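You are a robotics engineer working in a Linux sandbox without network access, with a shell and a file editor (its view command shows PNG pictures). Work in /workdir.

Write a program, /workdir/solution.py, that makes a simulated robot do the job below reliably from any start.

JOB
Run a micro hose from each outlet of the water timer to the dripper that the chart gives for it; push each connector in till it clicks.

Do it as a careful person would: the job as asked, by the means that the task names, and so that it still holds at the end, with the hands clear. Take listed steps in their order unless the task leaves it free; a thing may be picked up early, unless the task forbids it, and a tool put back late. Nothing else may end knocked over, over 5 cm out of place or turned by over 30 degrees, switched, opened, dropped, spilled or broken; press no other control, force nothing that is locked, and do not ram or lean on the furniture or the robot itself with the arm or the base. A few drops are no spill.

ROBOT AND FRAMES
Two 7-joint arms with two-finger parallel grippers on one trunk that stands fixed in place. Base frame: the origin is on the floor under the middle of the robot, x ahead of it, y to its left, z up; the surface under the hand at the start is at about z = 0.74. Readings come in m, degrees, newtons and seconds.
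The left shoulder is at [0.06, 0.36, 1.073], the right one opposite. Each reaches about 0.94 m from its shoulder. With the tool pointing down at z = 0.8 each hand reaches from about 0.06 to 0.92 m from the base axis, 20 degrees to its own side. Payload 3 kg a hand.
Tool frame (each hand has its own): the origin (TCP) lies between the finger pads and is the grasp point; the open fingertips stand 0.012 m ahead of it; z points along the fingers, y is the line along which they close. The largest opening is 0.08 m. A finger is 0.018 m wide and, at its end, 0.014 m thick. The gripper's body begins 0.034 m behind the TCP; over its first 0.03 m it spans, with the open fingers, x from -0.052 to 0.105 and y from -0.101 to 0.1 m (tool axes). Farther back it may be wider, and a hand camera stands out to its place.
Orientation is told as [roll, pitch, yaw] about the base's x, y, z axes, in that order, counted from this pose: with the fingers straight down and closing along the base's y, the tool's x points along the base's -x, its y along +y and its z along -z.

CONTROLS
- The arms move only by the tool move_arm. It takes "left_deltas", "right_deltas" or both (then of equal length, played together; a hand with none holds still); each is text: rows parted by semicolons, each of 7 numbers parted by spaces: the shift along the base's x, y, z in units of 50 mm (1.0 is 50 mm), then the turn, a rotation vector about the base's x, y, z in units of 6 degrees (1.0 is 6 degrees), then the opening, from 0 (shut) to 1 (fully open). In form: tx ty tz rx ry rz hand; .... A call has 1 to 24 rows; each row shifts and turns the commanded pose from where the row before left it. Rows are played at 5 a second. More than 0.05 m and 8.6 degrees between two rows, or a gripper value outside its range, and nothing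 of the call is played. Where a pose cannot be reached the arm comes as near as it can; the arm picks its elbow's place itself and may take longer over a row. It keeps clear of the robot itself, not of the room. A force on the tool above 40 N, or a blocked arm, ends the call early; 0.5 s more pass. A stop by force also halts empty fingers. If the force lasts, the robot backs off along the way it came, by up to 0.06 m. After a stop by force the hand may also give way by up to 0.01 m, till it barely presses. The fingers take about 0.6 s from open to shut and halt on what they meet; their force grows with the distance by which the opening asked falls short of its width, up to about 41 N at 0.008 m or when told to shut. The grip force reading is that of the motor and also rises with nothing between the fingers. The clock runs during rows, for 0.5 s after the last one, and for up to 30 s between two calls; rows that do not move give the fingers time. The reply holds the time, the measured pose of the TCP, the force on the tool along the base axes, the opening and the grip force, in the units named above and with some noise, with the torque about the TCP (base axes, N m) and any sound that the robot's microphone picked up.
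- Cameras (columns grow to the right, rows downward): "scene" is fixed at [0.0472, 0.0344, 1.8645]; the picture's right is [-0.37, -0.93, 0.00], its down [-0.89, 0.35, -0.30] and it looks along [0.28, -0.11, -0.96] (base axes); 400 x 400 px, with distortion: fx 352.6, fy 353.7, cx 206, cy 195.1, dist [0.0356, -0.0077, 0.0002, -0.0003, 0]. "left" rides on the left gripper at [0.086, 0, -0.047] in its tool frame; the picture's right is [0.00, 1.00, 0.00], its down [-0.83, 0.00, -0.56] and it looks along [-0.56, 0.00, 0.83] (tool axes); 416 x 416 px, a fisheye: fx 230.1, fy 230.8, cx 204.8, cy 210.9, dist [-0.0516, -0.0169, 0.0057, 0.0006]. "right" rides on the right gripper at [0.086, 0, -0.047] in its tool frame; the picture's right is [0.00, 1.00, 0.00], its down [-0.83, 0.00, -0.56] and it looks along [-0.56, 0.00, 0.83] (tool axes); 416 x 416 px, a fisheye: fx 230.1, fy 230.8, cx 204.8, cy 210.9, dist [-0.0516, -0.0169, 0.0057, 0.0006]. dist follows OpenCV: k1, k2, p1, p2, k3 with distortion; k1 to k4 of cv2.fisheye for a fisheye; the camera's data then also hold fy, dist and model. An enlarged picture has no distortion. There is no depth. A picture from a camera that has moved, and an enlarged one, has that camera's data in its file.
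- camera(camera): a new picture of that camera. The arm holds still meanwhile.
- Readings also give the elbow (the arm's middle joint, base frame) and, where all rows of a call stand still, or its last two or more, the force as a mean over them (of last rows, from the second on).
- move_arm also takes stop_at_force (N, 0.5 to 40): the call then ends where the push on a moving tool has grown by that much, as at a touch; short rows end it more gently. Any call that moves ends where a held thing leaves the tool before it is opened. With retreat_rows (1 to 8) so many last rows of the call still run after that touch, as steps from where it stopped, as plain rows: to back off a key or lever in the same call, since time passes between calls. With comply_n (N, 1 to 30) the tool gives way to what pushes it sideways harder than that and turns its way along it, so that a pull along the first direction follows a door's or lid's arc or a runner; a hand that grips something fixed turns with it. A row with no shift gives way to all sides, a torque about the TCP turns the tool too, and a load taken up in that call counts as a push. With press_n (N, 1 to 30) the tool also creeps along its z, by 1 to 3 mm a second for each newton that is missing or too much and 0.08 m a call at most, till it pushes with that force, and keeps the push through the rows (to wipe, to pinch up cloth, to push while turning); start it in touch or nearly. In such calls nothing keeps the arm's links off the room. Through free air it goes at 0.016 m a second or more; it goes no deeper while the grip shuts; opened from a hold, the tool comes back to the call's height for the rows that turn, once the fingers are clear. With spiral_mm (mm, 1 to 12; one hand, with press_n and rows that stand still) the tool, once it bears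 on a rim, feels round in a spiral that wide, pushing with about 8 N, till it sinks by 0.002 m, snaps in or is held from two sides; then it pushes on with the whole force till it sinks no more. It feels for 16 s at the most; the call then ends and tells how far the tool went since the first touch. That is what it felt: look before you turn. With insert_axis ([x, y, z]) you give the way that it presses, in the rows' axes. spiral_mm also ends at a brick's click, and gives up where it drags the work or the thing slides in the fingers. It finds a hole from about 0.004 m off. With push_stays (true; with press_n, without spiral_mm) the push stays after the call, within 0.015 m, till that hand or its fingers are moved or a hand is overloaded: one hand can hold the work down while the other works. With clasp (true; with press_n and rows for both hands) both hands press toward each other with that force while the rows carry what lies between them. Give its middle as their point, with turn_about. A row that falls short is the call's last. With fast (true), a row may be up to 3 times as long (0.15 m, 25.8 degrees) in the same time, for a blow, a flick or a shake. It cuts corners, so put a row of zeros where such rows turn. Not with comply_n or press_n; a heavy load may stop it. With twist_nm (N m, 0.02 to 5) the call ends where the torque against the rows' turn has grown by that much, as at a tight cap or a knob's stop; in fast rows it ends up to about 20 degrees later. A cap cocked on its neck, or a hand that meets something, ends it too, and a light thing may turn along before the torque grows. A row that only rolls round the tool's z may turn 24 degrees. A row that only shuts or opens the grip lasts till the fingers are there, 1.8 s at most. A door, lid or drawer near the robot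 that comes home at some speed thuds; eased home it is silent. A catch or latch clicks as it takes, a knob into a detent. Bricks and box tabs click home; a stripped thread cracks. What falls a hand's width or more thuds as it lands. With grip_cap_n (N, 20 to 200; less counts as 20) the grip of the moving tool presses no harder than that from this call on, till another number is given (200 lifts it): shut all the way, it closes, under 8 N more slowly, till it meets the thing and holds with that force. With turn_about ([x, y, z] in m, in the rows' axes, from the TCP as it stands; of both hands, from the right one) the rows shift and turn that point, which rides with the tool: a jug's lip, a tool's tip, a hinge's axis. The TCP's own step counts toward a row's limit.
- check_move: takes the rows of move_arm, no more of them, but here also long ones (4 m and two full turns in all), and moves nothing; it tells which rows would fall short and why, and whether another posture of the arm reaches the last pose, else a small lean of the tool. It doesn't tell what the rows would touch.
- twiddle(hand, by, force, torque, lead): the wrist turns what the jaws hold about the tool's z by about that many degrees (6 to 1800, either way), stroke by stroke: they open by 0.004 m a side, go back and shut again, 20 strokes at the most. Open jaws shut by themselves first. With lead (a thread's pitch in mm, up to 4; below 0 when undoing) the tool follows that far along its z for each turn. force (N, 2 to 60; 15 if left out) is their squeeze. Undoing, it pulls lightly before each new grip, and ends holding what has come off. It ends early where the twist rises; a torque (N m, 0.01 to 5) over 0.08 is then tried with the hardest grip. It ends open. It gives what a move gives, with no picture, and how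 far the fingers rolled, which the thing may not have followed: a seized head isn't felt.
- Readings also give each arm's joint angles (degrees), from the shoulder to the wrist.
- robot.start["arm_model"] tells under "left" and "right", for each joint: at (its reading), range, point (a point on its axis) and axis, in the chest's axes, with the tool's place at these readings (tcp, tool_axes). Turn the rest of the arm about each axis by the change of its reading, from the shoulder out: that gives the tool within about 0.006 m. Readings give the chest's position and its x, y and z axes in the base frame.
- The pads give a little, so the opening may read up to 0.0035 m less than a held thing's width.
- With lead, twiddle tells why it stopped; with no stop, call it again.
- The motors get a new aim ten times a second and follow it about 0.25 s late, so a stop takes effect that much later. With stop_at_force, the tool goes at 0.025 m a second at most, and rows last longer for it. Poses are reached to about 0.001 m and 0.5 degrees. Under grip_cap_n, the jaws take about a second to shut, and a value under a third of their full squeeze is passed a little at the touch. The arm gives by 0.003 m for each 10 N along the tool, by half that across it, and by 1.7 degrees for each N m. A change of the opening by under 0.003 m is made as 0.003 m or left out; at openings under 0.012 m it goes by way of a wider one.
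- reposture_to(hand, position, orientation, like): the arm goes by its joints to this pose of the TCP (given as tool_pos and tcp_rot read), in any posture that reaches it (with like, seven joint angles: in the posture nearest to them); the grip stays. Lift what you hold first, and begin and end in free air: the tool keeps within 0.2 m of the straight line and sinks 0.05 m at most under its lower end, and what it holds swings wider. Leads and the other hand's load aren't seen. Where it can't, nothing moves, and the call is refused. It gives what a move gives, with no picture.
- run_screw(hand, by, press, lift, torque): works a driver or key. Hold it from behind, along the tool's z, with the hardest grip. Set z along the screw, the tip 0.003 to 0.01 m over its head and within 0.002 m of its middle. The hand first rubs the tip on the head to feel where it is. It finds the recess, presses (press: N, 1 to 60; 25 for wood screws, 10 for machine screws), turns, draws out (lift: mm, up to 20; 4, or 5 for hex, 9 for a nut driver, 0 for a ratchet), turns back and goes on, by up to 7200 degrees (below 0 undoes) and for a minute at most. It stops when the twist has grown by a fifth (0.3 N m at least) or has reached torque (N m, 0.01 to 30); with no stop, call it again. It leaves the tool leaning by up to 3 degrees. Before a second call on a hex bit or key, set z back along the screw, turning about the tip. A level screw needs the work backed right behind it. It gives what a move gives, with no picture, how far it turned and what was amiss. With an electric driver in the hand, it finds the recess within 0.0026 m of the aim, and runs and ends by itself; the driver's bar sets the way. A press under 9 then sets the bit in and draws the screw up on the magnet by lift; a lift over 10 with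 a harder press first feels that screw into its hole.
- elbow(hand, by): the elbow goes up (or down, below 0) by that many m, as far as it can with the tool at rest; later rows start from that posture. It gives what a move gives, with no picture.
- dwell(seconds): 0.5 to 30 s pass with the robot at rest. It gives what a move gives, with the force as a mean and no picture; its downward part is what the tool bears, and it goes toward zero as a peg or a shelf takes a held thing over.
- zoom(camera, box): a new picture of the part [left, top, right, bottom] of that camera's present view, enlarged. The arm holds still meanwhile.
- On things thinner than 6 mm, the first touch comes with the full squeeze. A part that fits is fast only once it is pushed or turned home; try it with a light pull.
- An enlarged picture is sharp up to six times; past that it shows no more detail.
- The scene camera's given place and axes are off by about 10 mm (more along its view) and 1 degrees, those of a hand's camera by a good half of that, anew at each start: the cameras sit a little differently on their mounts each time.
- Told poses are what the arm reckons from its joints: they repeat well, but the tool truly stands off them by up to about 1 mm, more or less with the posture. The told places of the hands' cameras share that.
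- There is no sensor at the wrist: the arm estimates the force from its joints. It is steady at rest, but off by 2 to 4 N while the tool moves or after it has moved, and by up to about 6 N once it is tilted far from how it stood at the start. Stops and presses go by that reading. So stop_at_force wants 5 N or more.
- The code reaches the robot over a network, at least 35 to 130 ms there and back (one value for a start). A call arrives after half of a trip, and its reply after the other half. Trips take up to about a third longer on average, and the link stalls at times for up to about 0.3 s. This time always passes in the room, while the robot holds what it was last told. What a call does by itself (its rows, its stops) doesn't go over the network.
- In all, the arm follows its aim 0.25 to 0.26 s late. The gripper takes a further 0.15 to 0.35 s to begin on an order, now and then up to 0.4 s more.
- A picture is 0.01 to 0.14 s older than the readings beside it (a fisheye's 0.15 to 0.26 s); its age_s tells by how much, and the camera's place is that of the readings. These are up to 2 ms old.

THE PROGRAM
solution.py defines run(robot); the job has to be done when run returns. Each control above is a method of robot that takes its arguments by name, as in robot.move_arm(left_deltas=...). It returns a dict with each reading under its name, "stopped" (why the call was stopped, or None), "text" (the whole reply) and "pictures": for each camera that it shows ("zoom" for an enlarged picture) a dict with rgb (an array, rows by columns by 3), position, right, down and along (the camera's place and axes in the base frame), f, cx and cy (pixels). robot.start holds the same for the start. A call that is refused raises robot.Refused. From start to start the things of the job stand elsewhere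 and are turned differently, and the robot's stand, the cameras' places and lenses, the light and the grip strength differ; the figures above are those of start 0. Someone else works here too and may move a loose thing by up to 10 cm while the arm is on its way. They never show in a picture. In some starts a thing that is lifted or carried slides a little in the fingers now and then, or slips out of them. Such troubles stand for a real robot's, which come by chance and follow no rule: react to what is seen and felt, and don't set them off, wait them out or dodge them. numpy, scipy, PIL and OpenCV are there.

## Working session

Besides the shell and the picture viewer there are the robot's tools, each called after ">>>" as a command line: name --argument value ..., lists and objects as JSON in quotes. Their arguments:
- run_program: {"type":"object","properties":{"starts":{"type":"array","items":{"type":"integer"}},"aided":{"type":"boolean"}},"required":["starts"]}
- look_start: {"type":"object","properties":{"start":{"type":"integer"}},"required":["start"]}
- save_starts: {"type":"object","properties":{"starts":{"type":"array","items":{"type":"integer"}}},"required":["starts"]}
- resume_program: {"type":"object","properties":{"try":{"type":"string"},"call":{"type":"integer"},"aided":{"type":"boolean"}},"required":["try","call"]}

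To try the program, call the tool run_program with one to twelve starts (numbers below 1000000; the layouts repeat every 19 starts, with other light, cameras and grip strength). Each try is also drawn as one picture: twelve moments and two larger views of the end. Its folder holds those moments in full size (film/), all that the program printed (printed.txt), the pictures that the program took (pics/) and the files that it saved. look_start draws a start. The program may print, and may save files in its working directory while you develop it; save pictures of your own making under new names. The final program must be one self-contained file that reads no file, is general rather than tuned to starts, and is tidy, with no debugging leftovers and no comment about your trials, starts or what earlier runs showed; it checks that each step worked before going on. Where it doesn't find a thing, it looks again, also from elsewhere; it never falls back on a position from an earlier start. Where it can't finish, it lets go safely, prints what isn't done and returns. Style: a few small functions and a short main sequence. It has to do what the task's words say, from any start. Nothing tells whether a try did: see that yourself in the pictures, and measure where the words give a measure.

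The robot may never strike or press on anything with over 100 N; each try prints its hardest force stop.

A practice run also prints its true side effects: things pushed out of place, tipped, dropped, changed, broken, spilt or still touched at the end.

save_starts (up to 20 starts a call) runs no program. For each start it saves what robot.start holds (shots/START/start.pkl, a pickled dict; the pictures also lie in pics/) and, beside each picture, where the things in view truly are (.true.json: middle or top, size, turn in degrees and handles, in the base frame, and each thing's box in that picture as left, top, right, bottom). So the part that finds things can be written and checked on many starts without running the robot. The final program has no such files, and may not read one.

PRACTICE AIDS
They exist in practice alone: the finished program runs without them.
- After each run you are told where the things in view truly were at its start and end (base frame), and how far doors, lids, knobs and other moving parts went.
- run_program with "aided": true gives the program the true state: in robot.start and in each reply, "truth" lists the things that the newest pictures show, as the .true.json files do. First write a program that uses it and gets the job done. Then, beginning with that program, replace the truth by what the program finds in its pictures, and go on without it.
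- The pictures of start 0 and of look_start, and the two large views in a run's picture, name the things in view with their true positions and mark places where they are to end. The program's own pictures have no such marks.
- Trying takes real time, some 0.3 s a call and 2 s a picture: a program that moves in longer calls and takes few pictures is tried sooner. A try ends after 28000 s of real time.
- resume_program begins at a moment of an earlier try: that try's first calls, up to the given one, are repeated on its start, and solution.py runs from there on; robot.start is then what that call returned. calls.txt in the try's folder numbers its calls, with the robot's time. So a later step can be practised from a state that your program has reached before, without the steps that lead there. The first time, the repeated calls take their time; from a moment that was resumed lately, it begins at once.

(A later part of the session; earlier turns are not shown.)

```bash
cd /workdir && cat src/h_hands.py src/i_job.py
```

```text
# ---------------------------------------------------------------- taking and plugging
def box_points(xs, ys, zs):
    return np.array(list(product(*[np.linspace(a, b, int((b - a) / 0.012) + 2) for a, b in (xs, ys, zs)])))


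HAND_POINTS = np.vstack([box_points((-0.009, 0.009), (-0.03, 0.03), (-0.034, 0.008)),
                         box_points((-0.021, 0.021), (-0.103, 0.103), (-0.1, -0.034)),
                         box_points((-0.051, -0.029), (-0.016, 0.016), (-0.08, -0.045)),
                         box_points((0.02, 0.106), (-0.018, 0.018), (-0.083, -0.047)),
                         box_points((-0.055, 0.055), (-0.055, 0.055), (-0.26, -0.1))])
GRIP_OPEN = 0.028
RANDOM = np.random.default_rng(0)
GRIPPED = Connector(np.array([0.0074, 0.0, 0.0194]), unit([1, 0, 1]))


def fits(bench, pose):
    """Whether the hand, in that pose, stays off the fixed things."""
    position, yaw, lean = pose
    return bench.free(position + HAND_POINTS @ attitude(yaw, lean).T).all()


def clutter(scene, pose, radius):
    """How much of the room for the fingertips, beside a thing of that radius, is taken up (0..1)."""
    position, yaw, _ = pose
    aside = radius + np.arange(0.005, 0.022, 0.003)
    spots = np.array(list(product(np.arange(-0.012, 0.0121, 0.003), [*aside, *-aside], [-0.011])))
    return scene.shows(NOT_WOOD, position + spots @ turn(UP, yaw).T).mean()


def grip_pose(arm, bench, connector, lean=None):
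    """The pose that takes a connector by the back of its barrel, slanting from its hose's side."""
    yaw, lean = heading(-connector.way), lean or max(-45.5, -45 - 0.75 * pitch(connector.way))
    position = connector.front - attitude(yaw, lean) @ GRIPPED.front
    return arm.posed(at_height(position, max(position[2], bench.table + 0.016)), yaw, lean)


def sink_to(arm, pose):
    """Come down to the pose, feeling for things under the hand."""
    arm.must(raised(pose, 0.016), step=0.015, rest=0)
    for _ in range(2):
        arm.move(pose, step=0.008, stop_at_force=10)
        if arm.pose[0][2] < pose[0][2] + 0.0035:
            return
        log('sink', (arm.pose[0] - pose[0]) * 1000, arm.read('force'), arm.read('torque'), arm.read('elbow'))  # dev
    raise Blocked("something lies under the hand")


def refit(pictures, guess):
    """A connector that lies about, from close pictures of it."""
    connector, pin, barrel = fit_connector(pictures, guess, 0.009)
    log('refit', pictures[0].index, connector, '%.2f %.2f' % (pin, barrel), 'moved', (connector.front - guess.front) * 1000)  # dev
    if pin + barrel < 0.8:
        raise Trouble("the connector is not as it was seen")
    return connector


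def swung(connector, degrees):
    """The connector turned about the upright through its barrel's middle."""
    way = turn(UP, degrees) @ connector.way
    return Connector(connector.at(-BARREL / 2) + BARREL / 2 * way, way)


def take(arm, bench, connector, skew):
    """Grip a connector, looking at it again on the way down; with skew, the hand comes down beside its hose."""
    position, yaw, lean = pose = grip_pose(arm, bench, swung(connector, skew))
    overhead = position + 0.11 * UP, yaw, -15
    arm.rise()
    arm.travel((at_height(position, 1.05), yaw, -15), overhead, raised(pose, 0.06), pose, opening=GRIP_OPEN + abs(skew) / 4000)
    arm.must(overhead)
    above = arm.look(connector.at(-0.007), 0.04)
    connector = refit([above], connector)
    arm.must(raised(grip_pose(arm, bench, swung(connector, skew), lean), 0.04), step=0.015)
    connector = refit([arm.look(connector.at(-0.007), 0.032), above], connector)
    _, _, lean = pose = grip_pose(arm, bench, swung(connector, skew))
    if not fits(bench, pose) or pitch(connector.way) > 8:
        raise Blocked("the connector lies badly")
    sink_to(arm, pose)
    connector = refit([arm.look(connector.at(-0.007), 0.028)], connector)
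    position = grip_pose(arm, bench, swung(connector, skew), lean)[0]
    if dist(position, arm.pose[0]) > 0.002:
        arm.move((position, *arm.pose[1:]), step=0.008, stop_at_force=10)
    arm.grip(0)


def slant(held):
    """The lean of the hand that makes the held connector's pin point down."""
    return np.degrees(np.arctan2(held.way[0], held.way[2]))


def holds(arm):
    return 0.0105 < arm.read("grip_width") < 0.0165


def measure_held(arm):
    """Lift the gripped connector a little and see, against the table, where it is in the tool's frame."""
    position, yaw, lean = arm.pose
    arm.move((position + 0.06 * UP, yaw, min(lean, -20)), step=0.015)
    picture = arm.look(GRIPPED.at(0.002), 0.019, in_tool=True)
    held, pin, barrel = fit_connector([picture], GRIPPED, 0.006, shown=0.008)
    log('held', picture.index, held.at(PIN) * 1000, '%.1f' % slant(held), '%.2f %.2f' % (pin, barrel), arm.read('grip_width'))  # dev
    if pin < 0.5 or not holds(arm) or not 25 < slant(held) < 55:
        raise Trouble("the connector is not held well")
    return held


def follow_held(arm, held):
    """The held connector again, from its pin alone, in case it has slid in the fingers."""
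    picture = arm.look(held.at(0.002), 0.019, in_tool=True)
    now, pin, _ = fit_outline([picture], held, 0.005, 0.001, 0.01)
    sight_line = unit(held.front - picture.position)
    shift = now.front - held.front
    log('slid', picture.index, shift @ picture.axes * 1000, '%.2f' % pin, arm.read('grip_width'))  # dev
    shift -= np.clip(shift @ sight_line, -0.005, 0.005) * sight_line
    if pin < 0.4 or not holds(arm) or (held.front + shift) @ held.way < 0.0145:
        raise Trouble("the connector has slid in the fingers")
    return Connector(held.front + shift, held.way)


def plug_pose(held, socket, yaw):
    """The pose that sets the held connector's pin upright on the socket."""
    lean = min(slant(held), 47)
    return socket - attitude(yaw, lean) @ (held.at(PIN) * [1, 0, 1]), yaw, lean


def hover(arm, pose):
    """Go to just over the pose, if the arm can push on from there; leaning too far first leaves the wrist room for it."""
    position, yaw, lean = pose
    pushed = position - 0.02 * UP, yaw, lean + 2
    for spare in (7, 2):
        way = (position + 0.04 * UP, yaw, lean + spare), raised(pose, 0.03)
        if arm.can(*way, pushed):
            return arm.move(*way, step=0.02) and arm.can(raised(pose, -PIN))
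    return False


def regrip(arm, socket, yaw, lean):
    """Let go of a connector that sticks halfway in, so that it stands straight in the hole, and grip it anew."""
    arm.grip(0.021)
    arm.move((socket + 0.023 * UP - 0.007 * towards(yaw), yaw, lean), step=0.005, rest=3)
    arm.grip(0)
    log('regrip', arm.read('grip_width'), arm.read('force'))  # dev
    if not holds(arm):
        raise Trouble("the connector has left the socket")


def push_in(arm, held, socket, yaw):
    """Feel for the hole under the pin and press the connector home; returns False if the hole was missed."""
    pose, clicks = plug_pose(held, socket, yaw), arm.clicks
    if arm.move(raised(pose, 0.003), step=0.01):
        arm.press(20, rows=3, spiral_mm=4)
    tip, side = arm.pose[0] + arm.axes @ (held.at(PIN) * [1, 0, 1]), towards(yaw + 90)
    entered = socket[2] - tip[2] > 0.0035
    log('sunk', (socket - tip) * 1000, '%.1f' % (arm.pose[2] - pose[2]), '%.1f' % slant(held), arm.clicks > clicks)  # dev
    for lean in (43, 40, 45):
        if entered and arm.clicks == clicks:
            regrip(arm, socket + (tip - socket) @ side * side, yaw, lean)
            arm.press(30, rows=6)
            log('pushed', (arm.pose[0] - socket) * 1000, arm.clicks > clicks)  # dev
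    if arm.clicks == clicks:
        arm.look(socket, 0.02)  # dev
        arm.move(raised(arm.pose, 0.03), step=0.005)
        if entered:
            raise Trouble("the connector did not click")
    return arm.clicks > clicks


def let_go(arm):
    """Open the fingers a little, draw them back along themselves and stand the hand upright."""
    arm.grip(0.024)
    position, yaw, lean = arm.pose
    arm.move((position - 0.05 * attitude(yaw, lean)[:, 2], yaw, lean), step=0.012, rest=0)
    back = position - 0.08 * towards(yaw)
    arm.move((at_height(back, 0.93), yaw, 15), (at_height(back, 1.05), yaw, 0), step=0.025, rest=0)


def fly_over(arm, bench, lefts):
    """Hold the camera over the timer and over the table's front in turn, at each distance to the arm's side."""
    arm.rise()
    for left, (back, z, lean) in product(lefts, [(-0.01, 1.12, -20), (-0.2, 1.1, -10)]):
        place = bench.point(back, arm.side * left, z) + RANDOM.uniform(-0.015, 0.015, 3)
        with suppress(Blocked):
            arm.travel(arm.within_reach(camera_pose(place, bench.yaw, lean)), opening=JAW, rest=2)
        yield


def look_over(arm, bench):
    """The scene on the whole table; the other arm helps and then gets out of the way."""
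    pictures = [arm.other.look() for _ in fly_over(arm.other, bench, [0.32])]
    arm.other.park()
    pictures += [arm.look() for _ in fly_over(arm, bench, [0.32, 0.0])]
    log('scene', [p.index for p in pictures])  # dev
    return Scene(pictures, bench)


def open_holes(arm, bench):
    """For the outlets and for the drippers, whether each one's hole is seen to be empty."""
    sockets, empty = np.vstack([bench.outlets, bench.drippers]), np.zeros(12, bool)
    for _ in fly_over(arm, bench, [0.0]):
        for pair in np.arange(12).reshape(6, 2):
            picture = arm.look(sockets[pair], 0.02)
            empty[pair] |= [find_hole(picture, sockets[k], 0.003, k < 6, least=0.1) is not None for k in pair]
    arm.park()
    return empty[:6], empty[6:]


# ---------------------------------------------------------------- laying a hose out
def clear_place(arm, scene, anchor, radii, wish):
    """A connector as it could lie on bare table, pointing away from the anchor, as near to the wish as may be."""
    bench, options = scene.bench, []
    for radius, angle in product(radii, range(0, 360, 2)):
        place = Connector(at_height(anchor, bench.table + BARREL_R) + radius * towards(angle), towards(angle))
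        back, left, _ = bench.local(place.front)
        position, yaw, lean = pose = grip_pose(arm, bench, place)
        if -0.2 < back < 0.1 and -0.15 < arm.side * left < 0.6 and arm.reaches(pose):
            if fits(bench, pose) and fits(bench, (position + 0.012 * towards(bench.yaw), yaw, lean)):
                patch = Grid(at_height(place.at(-0.025), bench.table + 0.004), (0.05, 0.035), 0.004, angle).points
                risk = 2 * scene.shows(NOT_WOOD, patch).mean() + 3 * max(-0.16 - back, 0) + RANDOM.uniform(0, 0.05)
                options.append((dist(place.front, wish) + risk, place))
    if not options:
        raise OutOfReach("no clear place on the table")
    return min(options, key=lambda option: option[0])[1]


def pinch_poses(arm, scene, connector, line, place):
    """Where to pinch a hose from above, as near to its connector as there is room, and where to set it down."""
    bench, options = scene.bench, []
    line = np.vstack([connector.at([0, -0.01, -0.02]), line[1:]])
    for i, flip, skew in product(range(1, 36), (0, 180), (0, -30, 30)):
        way, behind = unit(line[i - 1] - line[i + 1]), dist(line[1:i + 1], line[:i]).sum()
        radius, lowest = (BARREL_R, 0.016) if i < 4 else (HOSE_R, 0.0135)
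        up = arm.posed(at_height(line[i], max(line[i][2], bench.table + lowest)), heading(way) + flip + skew, 0)
        down = arm.posed(place.at(-behind) + (0.008 + 0.3 * behind) * UP, heading(place.way) + flip, 0)
        if abs(way[2]) < 0.7 and all(fits(bench, pose) and arm.reaches(pose) for pose in (up, down)):
            awkward = abs(up[1] - down[1]) + abs(arm.twist(*up[:2])) + 6 * abs(skew) + RANDOM.uniform(0, 120)
            options.append((10 * clutter(scene, up, radius) + 4 * behind + awkward / 900, up, down))
    if not options:
        raise OutOfReach("a hose lies out of reach")
    return min(options, key=lambda option: option[0])[1:]


def lay_out(arm, scene, connector, line, place):
    """Pinch a hose and lay its end at the place."""
    up, down = pinch_poses(arm, scene, connector, line, place)
    log('lay_out', scene.bench.local(connector.front), scene.bench.local(up[0]), up[1], '->', scene.bench.local(down[0]), down[1])  # dev
    among_sockets = scene.bench.ground(up[0]) > scene.bench.table + 0.02
    height = max(up[0][2] + 0.06, down[0][2] + 0.06, 0.93 * among_sockets)
    way = [(at_height(position, height), yaw, 0) for position, yaw, _ in (up, down)]
    arm.rise()
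    arm.travel((at_height(up[0], 1.05), *up[1:]), up, *way, down, opening=GRIP_OPEN)
    arm.must(way[0])
    sink_to(arm, up)
    arm.grip(0)
    arm.must(*way, step=0.02, stop_at_force=18)
    sink_to(arm, down)
    arm.grip(GRIP_OPEN)
    arm.rise()


# ---------------------------------------------------------------- the job
def seat(socket):
    """A connector as it sits in the socket."""
    return Connector(socket, -UP)


def tie(scene, connector, socket):
    """The line of a hose from the connector to the socket, and how well the pictures bear it out."""
    return scene.trace(connector, seat(socket)) if dist(connector.front, socket) < HOSE + 0.03 else (None, -1)


def bother(arm, scene, connector):
    """How hard it is to take a connector where it lies; from 1 on it cannot be done."""
    pose = grip_pose(arm, scene.bench, connector)
    return 8 * clutter(scene, pose, BARREL_R) + (not fits(scene.bench, pose)) + 4 * (not arm.reaches(pose))


def share_out(scene, ends):
    """For each dripper with an unfinished hose, which of the ends is that hose's free one.

    They are shared out all at once, by the hoses that lead to them and by where they were left.
    """
    bench, weights = scene.bench, np.zeros((6, len(ends)))
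    for (k, place), (i, end) in product(bench.tails.items(), enumerate(ends)):
        if dist(end.front, bench.drippers[k]) < HOSE + 0.03:
            nearness = max(1 - dist(end.front, place) / 0.15, 0)
            weights[k, i] = 0.01 + max(tie(scene, end, bench.drippers[k])[1], 0) + 0.4 * nearness
    log('ties', *['\n   %s %s' % (bench.local(c.front), weights[:, j].round(2)) for j, c in enumerate(ends)])  # dev
    return {k: ends[i] for k, i in zip(*linear_sum_assignment(-weights)) if weights[k, i] > 0}


def loose_end(arm, scene):
    """The handiest end of a hose that is not plugged in anywhere, and that hose's line.

    Hoses that lie close before the other arm's shoulder come first, since that arm cannot take them.
    """
    bench = scene.bench

    def cost(c):
        crosswise = (arm.side * bench.local(c.front)[1] < 0.15) * np.sign(c.front[0] - 0.335)
        backward = arm.side * c.way[1] < -0.5
        tries = sum(dist(place, c.front) < 0.015 for place in bench.tried)
        log('end', scene.bench.local(c.front), c.way, '%.2f' % bother(arm, scene, c))  # dev
        return max(bother(arm, scene, c), 0.3) + 0.6 * crosswise + 3 * backward + 1.5 * tries + c.front[0]

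    ends = sorted(scene.loose_connectors(), key=cost)
    for end in ends:
        line, score = scene.trace(end)
        log('traced', scene.bench.local(end.front), scene.bench.local(line[-1]), '%.2f' % score)  # dev
        if score > 0.45 and all(tie(scene, end, bench.drippers[k])[1] < score - 0.1 for k in bench.tails):
            return end, line
    tails = share_out(scene, ends).values()
    for end in ends:
        if all(end is not tail for tail in tails):
            return end, scene.trace(end)[0]
    raise Trouble("no loose hose is in view")


def tail_end(scene, dripper):
    """The free end of the hose that is plugged into the dripper, and that hose's line."""
    end = share_out(scene, scene.loose_connectors()).get(dripper)
    if end is None:
        raise Trouble("the free end of a hose is not in view")
    line, score = tie(scene, end, scene.bench.drippers[dripper])
    return end, line if score > 0.5 else scene.trace(end)[0]


def fetch(arm, scene, connector, line, anchor, radii):
    """Grip the connector. One that lies badly is laid out at a distance from the anchor; returns that place then."""
    scene.bench.tried.append(connector.front)
    if bother(arm, scene, connector) < 1:
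        with suppress(Blocked):
            return take(arm, scene.bench, connector, 0)
    log('blocked', '%.2f' % bother(arm, scene, connector))  # dev
    place = clear_place(arm, scene, anchor, radii, connector.front)
    lay_out(arm, scene, connector, line, place)
    return place


def plug(arm, bench, held, socket):
    """Plug the held connector into the socket, trying other headings of the hand and postures of the arm."""
    before = arm.pose
    for like in (ELBOW_IN, ELBOW_OUT, None):
        for yaw in bench.yaw + arm.side * np.array([0, 12, 24]):
            if hover(arm, plug_pose(held, socket, yaw)):
                held = follow_held(arm, held)
                if push_in(arm, held, socket, yaw):
                    return let_go(arm)
        arm.must(before, step=0.02)
        if like:
            arm.reposture(before, like)
    raise Trouble("the connector did not go in")


def deliver(arm, bench, way, socket):
    """Carry the gripped connector along the way and plug it into the socket; if that fails, put it back."""
    home = arm.pose
    try:
        held = measure_held(arm)
        arm.must(*way, step=0.025)
        plug(arm, bench, held, socket)
    except Trouble:
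        if holds(arm):
            arm.rise(0.95)
            arm.move((at_height(home[0], 0.95), *home[1:]), raised(home, 0.025), step=0.025)
            arm.move(raised(home, 0.003), step=0.008, stop_at_force=10)
        raise
    peek('plugged')  # dev


def plug_first_end(arm, bench, dripper):
    """Plug a loose hose into the dripper, with its far end trailing on the table; returns whether that is done."""
    scene, socket = look_over(arm, bench), bench.drippers[dripper]
    connector, line = loose_end(arm, scene)
    if fetch(arm, scene, connector, line, line[-1], [0.37, 0.41, 0.45, 0.5]):
        return False
    position, yaw, _ = arm.pose
    back, left, _ = bench.local(position)
    aside = bench.local(socket)[1]
    trail, out = towards(bench.yaw + np.sign(aside) * 155 - 270 * aside), bench.yaw + 30 * arm.side
    over = socket + 0.27 * trail - 0.05 * towards(out)
    deliver(arm, bench, [(at_height(position, 0.95), yaw, -30), (bench.point(max(back, -0.14), left, 1.15), yaw, 0),
                         (at_height(over, 1.15), out, 0), (at_height(over, 1.06), out, 0),
                         (at_height(socket + 0.06 * trail, 0.93), bench.yaw, 20)], socket)
    bench.tails[dripper] = at_height(socket + 0.27 * trail + 0.04 * towards(bench.yaw), bench.table)
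    return True


def plug_second_end(arm, bench, dripper, outlet):
    """Plug the free end of the hose that comes from the dripper into the outlet; returns whether that is done."""
    scene, source, socket = look_over(arm, bench), bench.drippers[dripper], bench.outlets[outlet]
    connector, line = tail_end(scene, dripper)
    place = fetch(arm, scene, connector, line, source, [0.26])
    bench.tails[dripper] = (place or connector).front
    if place:
        return False
    position, yaw, _ = arm.pose
    inward = at_height(source + 0.18 * unit(at_height(position - source, 0)), 0.99)
    before = at_height(source - 0.15 * towards(bench.yaw), 1.0)
    deliver(arm, bench, [(inward, yaw, -10), (before, bench.yaw, 0),
                         (at_height(socket - 0.06 * towards(bench.yaw), 0.92), bench.yaw, 20)], socket)
    del bench.tails[dripper]
    bench.done.append(outlet)
    return True


def insist(step, arms, bench, dripper, *arguments):
    """Repeat a step till it is done, with the arm on the dripper's side; the other arm helps where that cannot reach."""
    own = helper = arms[dripper > 2]
    for _ in range(14):
        arm, helper = helper, own
        try:
            if step(arm, bench, dripper, *arguments):
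                return
            log('LAID'); peek('laid')  # dev
        except Trouble as trouble:
            print(SECTION[0], end=' ')  # dev
            print(f"{arm.hand} hand: {trouble}")
            log('TROUBLE', trouble); peek('trouble')  # dev
            arm.grip(GRIP_OPEN)
            helper = arm.other if isinstance(trouble, OutOfReach) else own
        finally:
            arm.park()


def connect(arms, bench, chart):
    """Plug a hose into each dripper, then its other end into its outlet; returns the outlets left without one.

    A last look at all sockets shows whether a connector has come out again; an outlet then gets it back.
    """
    for dripper in (0, 5, 1, 4, 2, 3):
        section('D%d' % dripper)  # dev
        insist(plug_first_end, arms, bench, dripper)
    for _ in range(2):
        for dripper in (2, 3, 1, 4, 0, 5):
            section('O%d' % dripper)  # dev
            if dripper in bench.tails:
                insist(plug_second_end, arms, bench, dripper, chart.index(dripper))
        section('end')  # dev
        empty_outlets, empty_drippers = open_holes(arms[1], bench)
        bench.tails.update({chart[k]: bench.outlets[k] for k in bench.done if empty_outlets[k]})
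        bench.done = [k for k in bench.done if not empty_outlets[k] and not empty_drippers[chart[k]]]
        if not bench.tails:
            break
    return [outlet + 1 for outlet in range(6) if outlet not in bench.done]


def run(robot):
    readings = dict(robot.start)
    left, right = arms = [Arm(robot, hand, readings) for hand in HANDS]
    left.other, right.other = right, left
    try:
        bench, colours = survey(arms)
        X.update(S=np.vstack([bench.outlets, bench.drippers]), fix={'left': left.fix, 'right': right.fix})  # dev
        chart = read_chart(left, bench, colours)
        log('chart', chart)  # dev
        left.park()
        open_outlets = connect(arms, bench, chart)
        peek('end')  # dev
        print(f"Not done: no hose runs from outlets {open_outlets}." if open_outlets else "All six hoses are plugged in.")
    except Trouble as trouble:
        print(f"Not done, no hose is plugged in: {trouble}.")
        for arm in arms:
            arm.park()
```

```bash
cd /workdir && cat src/a_geom.py src/b_arm.py src/c_sockets.py
```

```text
"""Run a micro hose from each outlet of the water timer to the dripper that the chart gives for it."""
from contextlib import suppress
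from dataclasses import dataclass
from itertools import product

import cv2
import numpy as np
from scipy import ndimage
from scipy.optimize import least_squares, linear_sum_assignment
from scipy.spatial.transform import Rotation

# ---------------------------------------------------------------- measures (m)
TABLE = 0.74
OUTLET_TOP, OUTLET_PITCH = 0.044, 0.042
DRIPPER_TOP, DRIPPER_PITCH = 0.060, 0.090
BARREL_R, BARREL, PIN_R, PIN = 0.0074, 0.026, 0.0034, 0.011
RING_R, HOSE_R, HOSE = 0.00435, 0.003, 0.343
JAW = 0.08
CAMERA_AT = np.array([0.0858, 0.0, -0.0474])
CAMERA_AXES = np.array([[0, -0.8268, -0.5625], [1, 0, 0], [0, -0.5625, 0.8268]])
UP = np.array([0.0, 0.0, 1.0])
DOWNWARD = np.diag([-1.0, 1.0, -1.0])
HANDS = ("left", "right")


class Trouble(Exception):
    """A step did not work."""


class Blocked(Trouble):
    """The hand cannot get to where it should."""


class OutOfReach(Blocked):
    """This arm cannot do it; the other one may."""


# ---------------------------------------------------------------- geometry
def unit(v):
    v = np.asarray(v, float)
    return v / np.maximum(np.linalg.norm(v, axis=-1, keepdims=True), 1e-12)


def dist(a, b):
    return np.linalg.norm(np.asarray(a) - b, axis=-1)


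def turn(axis, degrees):
    return Rotation.from_rotvec(unit(axis) * np.radians(degrees)).as_matrix()


def heading(v):
    return np.degrees(np.arctan2(v[1], v[0]))


def pitch(v):
    return np.degrees(np.arcsin(v[2]))


def towards(degrees):
    return np.array([np.cos(np.radians(degrees)), np.sin(np.radians(degrees)), 0.0])


def wrap(degrees):
    return (degrees + 180) % 360 - 180


def attitude(yaw, lean=0.0):
    """Tool axes; the fingers point down and, by lean degrees, away from the camera's side."""
    return turn(UP, yaw) @ turn([0, 1, 0], -lean) @ DOWNWARD


def at_height(p, z):
    return np.array([p[0], p[1], z])


def raised(pose, by):
    return pose[0] + by * UP, pose[1], pose[2]


def camera_pose(position, yaw, lean):
    """The hand's pose that puts its camera at the position."""
    return position - attitude(yaw, lean) @ CAMERA_AT, yaw, lean


class Picture:
    """A picture with its camera; fix is the camera's true offset (shift, turn) from its told place."""

    def __init__(self, data, fix):
        self.data, self.fix = data, fix
        self.rgb = data.get("rgb")
        self.focal = np.array([data["f"], data.get("fy", data["f"])])
        self.middle = np.array([data["cx"], data["cy"]])
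        self.fisheye = data.get("model") == "fisheye"
        self.told_axes = np.stack([data["right"], data["down"], data["along"]], 1)

    @property
    def position(self):
        return self.data["position"] + self.told_axes @ self.fix[:3]

    @property
    def axes(self):
        return self.told_axes @ Rotation.from_rotvec(self.fix[3:]).as_matrix()

    def _bend(self, angle):
        return 1 + sum(k * angle ** (2 * i + 2) for i, k in enumerate(self.data["dist"]))

    def project(self, points):
        c = (np.asarray(points) - self.position) @ self.axes
        if self.fisheye:
            r = np.maximum(np.linalg.norm(c[..., :2], axis=-1), 1e-9)
            angle = np.minimum(np.arctan2(r, c[..., 2]), 1.5)
            scale = angle * self._bend(angle) / r
        else:
            scale = 1 / np.maximum(c[..., 2], 1e-6)
        return self.middle + self.focal * c[..., :2] * scale[..., None]

    def rays(self, pixels):
        xy = (np.asarray(pixels) - self.middle) / self.focal
        if self.fisheye:
            r = angle = np.maximum(np.linalg.norm(xy, axis=-1, keepdims=True), 1e-9)
            for _ in range(12):
                angle = r / self._bend(angle)
            xy = xy * np.tan(angle) / r
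        return unit(np.concatenate([xy, np.ones_like(xy[..., :1])], -1)) @ self.axes.T

    def on_level(self, pixels, z):
        d = self.rays(pixels)
        return self.position + d * ((z - self.position[2]) / d[..., 2:])

    def sample(self, points):
        """Colours (0..1) at a grid of points, and which of them lie in the picture."""
        uv = self.project(points).astype(np.float32)
        rgb = cv2.remap(self.rgb, uv[..., 0], uv[..., 1], cv2.INTER_CUBIC, borderMode=cv2.BORDER_REPLICATE)
        return rgb.astype(np.float32) / 255, (uv.min(-1) >= 0) & (uv.max(-1) <= self.rgb.shape[0] - 1)


class Grid:
    """A level grid of points; rows run along the given heading, columns to its left."""

    def __init__(self, centre, half, step, yaw=0.0):
        self.centre, self.step = np.asarray(centre, float), step
        self.axes = np.stack([towards(yaw), towards(yaw + 90)])
        self.half = np.round(np.broadcast_to(half, 2) / step).astype(int)
        self.points = self.point(np.moveaxis(np.indices(2 * self.half + 1), 0, -1))

    def point(self, cell):
        return self.centre + (np.asarray(cell) - self.half) * self.step @ self.axes

    def cell(self, point):
        return (np.asarray(point) - self.centre) @ self.axes.T / self.step + self.half


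# ---------------------------------------------------------------- arms
SHOULDER, WRIST, GIVE = np.array([0.06, 0.36, 1.073]), 0.207, 0.00033
ELBOW_UP = [10, -10, 10, 130, 0, 55, 0]
ELBOW_IN = [-80, -65, 118, 135, 100, 40, -80]
ELBOW_OUT = [-35, 50, 65, 135, -100, 45, 40]


class Arm:
    """One arm with its gripper and camera. A pose is (position, yaw, lean); all arms share the latest readings."""

    def __init__(self, robot, hand, readings):
        self.robot, self.hand, self.readings = robot, hand, readings
        self.side = 1 if hand == "left" else -1
        self.shoulder, self.fix, self.other = SHOULDER * [1, self.side, 1], np.zeros(6), None
        self.lens = robot.camera(camera=hand)["pictures"][hand]
        self.opening, self.pose, self.clicks = JAW, (None, 0.0, 0.0), 0
        self.take_stock()

    def read(self, name):
        return np.array(self.readings[f"{self.hand}_{name}"])

    @property
    def frame(self):
        turned = Rotation.from_euler("xyz", self.read("tcp_rot"), degrees=True).as_matrix()
        return self.read("tool_pos"), turned @ DOWNWARD

    def take_stock(self):
        """Go on from where the tool really is."""
        position, self.axes = self.frame
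        yaw = self.pose[1] + wrap(heading(self.axes[:, 1]) - 90 - self.pose[1])
        self.pose = position, yaw, np.degrees(np.arctan2(-self.axes[2, 0], -self.axes[2, 2]))

    def twist(self, position, yaw):
        """About how far the last joint is from the middle of its range."""
        return wrap(yaw - heading(position - self.shoulder) + 45 * self.side)

    def posed(self, position, yaw, lean):
        """That pose, with its heading counted as the wrist can turn there."""
        return position, heading(position - self.shoulder) - 45 * self.side + self.twist(position, yaw), lean

    def span(self, position, yaw, lean):
        """The level way from the shoulder to the wrist in that pose."""
        return at_height(position - WRIST * attitude(yaw, lean)[:, 2] - self.shoulder, 0)

    def reaches(self, pose):
        """Whether the arm is at ease in that pose, and nearly upright over it, and clear of the other shoulder."""
        position, yaw, lean = pose
        spans = dist([self.span(*pose), self.span(position, yaw, max(lean, -15))], 0)
        clear = lean == 0 or dist(self.other.span(position, 0, 0), 0) > 0.26
        return clear and 0.265 < spans.min() and spans.max() < 0.79 and abs(self.twist(position, yaw)) < 140

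    def within_reach(self, pose):
        """That pose, shifted towards or away from the shoulder as far as need be."""
        span = self.span(*pose)
        return pose[0] + unit(span) * np.clip(dist(span, 0), 0.3, 0.74) - span, pose[1], pose[2]

    def call(self, control, **arguments):
        reply = getattr(self.robot, control)(**arguments)
        self.readings.update(reply)
        self.clicks += "snap" in str(reply.get("heard"))
        return reply

    def rows(self, poses, step, degrees):
        """The rows that lead from the present pose through the poses."""
        rows, before, axes = [], np.hstack(self.pose), self.axes
        for pose in map(np.hstack, poses):
            n = int(max(1, np.ceil(dist(pose[:3], before[:3]) / step), np.ceil(dist(pose[3:], before[3:]) / degrees)))
            for between in np.linspace(before, pose, n + 1)[1:]:
                spin = Rotation.from_matrix(attitude(*between[3:]) @ axes.T).as_rotvec(degrees=True)
                rows.append([*(pose - before)[:3] / n / 0.05, *spin / 6, self.opening / JAW])
                axes = attitude(*between[3:])
            before = pose
        return [" ".join(f"{v:.5f}" for v in row) for row in rows]

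    def can(self, *poses):
        reply = self.robot.check_move(**{self.hand + "_deltas": ";".join(self.rows(poses, 1.0, 60))})
        if "would fall short" in reply["text"]: log('cannot', self.hand, [np.hstack(p).round(2).tolist() for p in poses], reply["text"][:420].replace('\n', ' '))  # dev
        return "would fall short" not in reply["text"]

    def move(self, *poses, opening=None, step=0.035, rest=1, **options):
        """Go through the poses; returns whether the last one was reached."""
        self.opening = self.opening if opening is None else opening
        for pose in poses or [self.pose]:
            rows, stopped = self.rows([pose] * (1 + rest), step, 7), None
            while rows and not stopped:
                stopped = self.call("move_arm", **{self.hand + "_deltas": ";".join(rows[:24])}, **options)["stopped"]
                rows = rows[24:]
            self.pose = pose
            self.take_stock()
            if stopped:
                return False
        return dist(self.pose[0], pose[0]) < 0.006 and np.trace(self.axes.T @ attitude(*pose[1:])) > 2.996

    def must(self, *poses, **options):
        if not self.move(*poses, **options):
            raise Blocked(f"the {self.hand} hand did not get where it should")

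    def grip(self, opening):
        self.move(opening=opening, rest=0)

    def press(self, force, rows, **options):
        """Push straight down with that force for so many rows, then take the push off again."""
        deltas = {self.hand + "_deltas": ";".join(["0 0 0 0 0 0 0"] * rows)}
        self.call("move_arm", **deltas, press_n=force, insert_axis=[0, 0, -1], **options)
        self.take_stock()
        log('pressed', force, self.read('force'), self.clicks)  # dev
        self.move(raised(self.pose, GIVE * max(self.read("force")[2], 0)), step=0.005)

    def aim_at(self, point, distance, yaw, lean):
        """Bring the camera to look at the point from that distance."""
        sight_line = attitude(yaw, lean) @ CAMERA_AXES @ unit([0, -0.2, 1])
        self.move(camera_pose(point - distance * sight_line, yaw, lean), rest=2)

    def rise(self, z=1.05):
        position, yaw, lean = self.pose
        if position[2] < z - 0.01:
            self.move((at_height(position, z), yaw, lean), rest=0)

    def reposture(self, pose, like):
        """Go to the pose by the joints, with these as near as may be to the given angles; returns whether it went."""
        angles = Rotation.from_matrix(attitude(*pose[1:]) @ DOWNWARD).as_euler("xyz", degrees=True)
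        try:
            self.call("reposture_to", hand=self.hand, position=pose[0].tolist(), orientation=angles.tolist(), like=like)
        except self.robot.Refused:
            log('refused', sys.exc_info()[1])  # dev
            return False
        self.pose = pose
        self.take_stock()
        return True

    def travel(self, pose, *onward, **options):
        """Go to a pose high in the air, in a posture from which the onward poses can be reached."""
        if self.can(pose, *onward) and self.move(pose, **options):
            return
        for like in (ELBOW_UP, ELBOW_IN, ELBOW_OUT):
            log('travel', like)  # dev
            if self.reposture(pose, like) and self.can(pose, *onward) and self.move(pose, **options):
                return
        raise OutOfReach(f"a place is out of the {self.hand} arm's reach")

    def park(self):
        """Get the empty hand out of the way, with the elbow up."""
        home = np.array([0.32, self.side * 0.66, 1.1]), 0, 0
        self.rise()
        with suppress(Blocked):
            self.travel(home, opening=JAW)
            self.reposture(home, ELBOW_UP)

    def look(self, points=None, margin=0.0, in_tool=False):
        """A picture of the whole view, or an enlarged one of the points and a margin round them.

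        With in_tool, the points and the picture's camera are in the tool's frame.
        """
        if points is None:
            return Picture(self.robot.camera(camera=self.hand)["pictures"][self.hand], self.fix)
        position, axes = (np.zeros(3), np.eye(3)) if in_tool else self.frame
        mount = dict(zip(("right", "down", "along"), (axes @ CAMERA_AXES).T), position=position + axes @ CAMERA_AT)
        camera, points = Picture({**self.lens, **mount}, self.fix), np.atleast_2d(points)
        uv = camera.project(points)
        pad = camera.focal[0] * np.arctan(margin / dist(points, camera.position))[:, None]
        low, high = (uv - pad).min(0), (uv + pad).max(0)
        size = len(camera.rgb)
        half = np.clip((high - low).max() / 2, size / 12, size / 3)
        middle = np.clip((low + high) / 2, half, size - half)
        box = [float(v) for v in (*(middle - half), *(middle + half))]
        data = self.robot.zoom(camera=self.hand, box=box)["pictures"]["zoom"]
        return Picture({**data, **mount} if in_tool else data, self.fix)


# ---------------------------------------------------------------- sockets
def hue_sat_val(rgb):
    return np.moveaxis(cv2.cvtColor(np.ascontiguousarray(rgb, np.float32), cv2.COLOR_RGB2HSV), -1, 0)


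def find_timer(picture):
    """Middle and heading (towards the drippers) of the long blue-green body, or None."""
    grid = Grid([0.55, 0, TABLE + 0.033], (0.4, 0.6), 0.002)
    rgb, seen = picture.sample(grid.points)
    hue, sat, val = hue_sat_val(rgb)
    green = seen & (hue > 122) & (hue < 185) & (sat > 0.25) & (val > 0.08)
    green = cv2.morphologyEx(green.astype(np.uint8), cv2.MORPH_CLOSE, np.ones((7, 7), np.uint8))
    for outline in sorted(cv2.findContours(green, cv2.RETR_EXTERNAL, cv2.CHAIN_APPROX_NONE)[0], key=len, reverse=True):
        corners = grid.point(cv2.boxPoints(cv2.minAreaRect(outline))[:, ::-1])
        short, long = sorted(corners[1:3] - corners[:2], key=np.linalg.norm)
        if 0.045 < np.linalg.norm(short) < 0.11 and 0.28 < np.linalg.norm(long) < 0.44:
            return corners.mean(0), heading(short * np.sign(short[0]))
    return None


def ring_scores(picture, grid, dark_top):
    """For each grid point, how well it is the middle of a dark hole in a light ring: (all round, on average).

    The ring may look larger or smaller, as the camera is not quite where it is told to be.
    """
    rgb, seen = picture.sample(grid.points)
    light = rgb.min(-1)
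    n = int(0.008 / grid.step)
    rows, columns = np.mgrid[-n:n + 1, -n:n + 1] * grid.step
    sectors = np.zeros((3, 8, *light.shape))
    for (i, scale), j in product(enumerate((0.93, 1.0, 1.07)), range(8)):
        radius, part = np.hypot(rows, columns) / scale, np.exp(6 * np.cos(np.arctan2(rows, columns) - j * np.pi / 4))
        ring, outside = (part * np.exp(-((radius - r) / 0.0005) ** 2) for r in (RING_R, 1.5 * RING_R))
        hole = part / (1 + np.exp((radius - 0.7 * RING_R) / 0.0002))
        on, within, beyond = (cv2.filter2D(light, -1, kernel / kernel.sum()) for kernel in (ring, hole, outside))
        sectors[i, j] = on - (np.maximum(within, beyond) if dark_top else within)
    return sectors.min(1).max(0) * seen, sectors.mean(1).max(0) * seen


def find_hole(picture, guess, reach, dark_top, least=0.035):
    """Pixel of the socket's hole near the guess, or None."""
    grid = Grid(guess, reach + 0.007, 0.0003)
    if not picture.sample(grid.points[::8, ::8])[1].all():
        return None
    weakest, mean = ring_scores(picture, grid, dark_top)
    weakest = weakest * (dist(grid.points, guess) < reach)
    cell = np.unravel_index(weakest.argmax(), weakest.shape)
    if least > 0.035: log('hole', '%.3f' % weakest[cell])  # dev
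    if weakest[cell] < least:
        return None
    near = dist(grid.points, grid.points[cell]) < 0.0015
    weight = np.maximum(mean - 0.7 * mean[near].max(), 0) * near
    return picture.project(grid.point(ndimage.center_of_mass(weight)))


def row_places(row):
    """The six holes of a row (x, y, z, heading of its normal in radians, pitch), from left to right."""
    return row[:3] + np.outer(np.arange(2.5, -3, -1) * row[4], towards(np.degrees(row[3]) + 90))


def find_row(pictures, row, reach, dark_top):
    """Six evenly spaced holes within reach of the guessed row, or None."""
    grid = Grid(row[:3], (reach, reach + 2.9 * row[4]), 0.0005, np.degrees(row[3]))
    score = np.max([ring_scores(p, grid, dark_top)[0] for p in pictures], 0)
    score = np.clip(ndimage.maximum_filter(score, 15), 0, 0.15)[::4, ::4]
    cells = np.indices(score.shape).astype(float)
    best = (0.4, None)
    for swing, scale in product(np.radians(np.arange(-6, 6.1)), np.arange(0.88, 1.13, 0.02)):
        steps = row_places(np.array([0, 0, 0, swing, scale * row[4] / 4 / grid.step]))[:, :2]
        found = np.sort([ndimage.map_coordinates(score, cells + s[:, None, None], order=0) for s in steps], 0)
        total = ndimage.uniform_filter(found.sum(0) + 3 * found[0], 2)
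        cell = np.unravel_index(total.argmax(), total.shape)
        if total[cell] > best[0] and found[1][cell] > 0.02:
            best = total[cell], np.array([*grid.point(4 * np.array(cell)), row[3] + swing, scale * row[4]])
    return best[1]


def sight(picture, rows, reach):
    """Which sockets of the rows (outlets, then drippers) a picture shows, and at which pixels."""
    sockets = np.vstack([row_places(row) for row in rows])
    pixels = [find_hole(picture, s, reach, dark_top=k < 6) for k, s in enumerate(sockets)]
    seen = [k for k, pixel in enumerate(pixels) if pixel is not None]
    return picture, seen, np.reshape([pixels[k] for k in seen], (-1, 2))


def adjust(sightings, rows, fixes):
    """Fit the rows and the hand cameras' offsets, in place, to the sightings; returns the usual miss."""
    usual = np.array([[TABLE + OUTLET_TOP, OUTLET_PITCH], [TABLE + DRIPPER_TOP, DRIPPER_PITCH]])

    def misses(x):
        for part, values in zip([*rows, *fixes], np.split(x, np.cumsum([len(p) for p in [*rows, *fixes]]))):
            part[:] = values
        sockets = np.vstack([row_places(row) for row in rows])
        return np.vstack([(p.project(sockets[seen]) - pixels) * dist(sockets[seen], p.position)[:, None] / p.focal
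                          for p, seen, pixels in sightings]).ravel()

    def errors(x):
        return np.concatenate([misses(x) / 0.0005, *[fix / np.repeat([0.01, 0.015], 3) for fix in fixes],
                               *[(row[2::2] - u) / [0.005, 0.001] for row, u in zip(rows, usual)]])

    fit = least_squares(errors, np.concatenate([*rows, *fixes]), loss="cauchy", x_scale=0.001)
    return np.median(np.abs(misses(fit.x)))


class Bench:
    """The outlets and drippers, and a frame at the outlets' middle: back, left, and the height over the floor.

    It also keeps how far the job is: the outlets that are done, where the free ends of the hoses that hang
    from drippers were left, and the places at which connectors have been tried.
    """

    def __init__(self, outlets, drippers):
        self.outlets, self.drippers = outlets, drippers
        self.yaw = heading(outlets[0] - outlets[-1]) - 90
        self.axes = turn(UP, self.yaw)
        self.origin = at_height(outlets.mean(0), 0.0)
        self.table = outlets[0, 2] - OUTLET_TOP
        self.done, self.tails, self.tried = [], {}, []

    def point(self, back, left, z):
        return self.origin + np.stack(np.broadcast_arrays(back, left, z), -1) @ self.axes.T

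    def local(self, points):
        return (points - self.origin) @ self.axes

    def ground(self, points):
        """The height of the fixed things under the points: table, timer, rack, plants and plugged sockets."""
        back, left, _ = np.moveaxis(self.local(points), -1, 0)
        timer = (back > -0.047) & (back < 0.024) & (left > -0.137) & (left < 0.212)
        tabs = (abs(back + 0.011) < 0.016) & (left > -0.162) & (left < 0.237)
        outlets = (abs(back) < 0.012) & (abs(left) < 0.117)
        rack = (back > 0.05) & (abs(left) < 0.31)
        drippers = rack & (back > 0.06) & (abs(left) < 0.24)
        plants = np.hypot(np.maximum(abs(left) - 0.225, 0), np.maximum(0.14 - back, 0)) < 0.046
        labels = (back > 0.15) & (abs(left) < 0.28)
        parts = [back > 0.25, labels, plants, drippers, outlets, timer, tabs | rack]
        heights = [0.45, 0.19, 0.13, DRIPPER_TOP + BARREL, OUTLET_TOP + BARREL * bool(self.done), 0.034, 0.014]
        return self.table + np.select(parts, heights)

    def free(self, points):
        return points[..., 2] > self.ground(points) + 0.002
```

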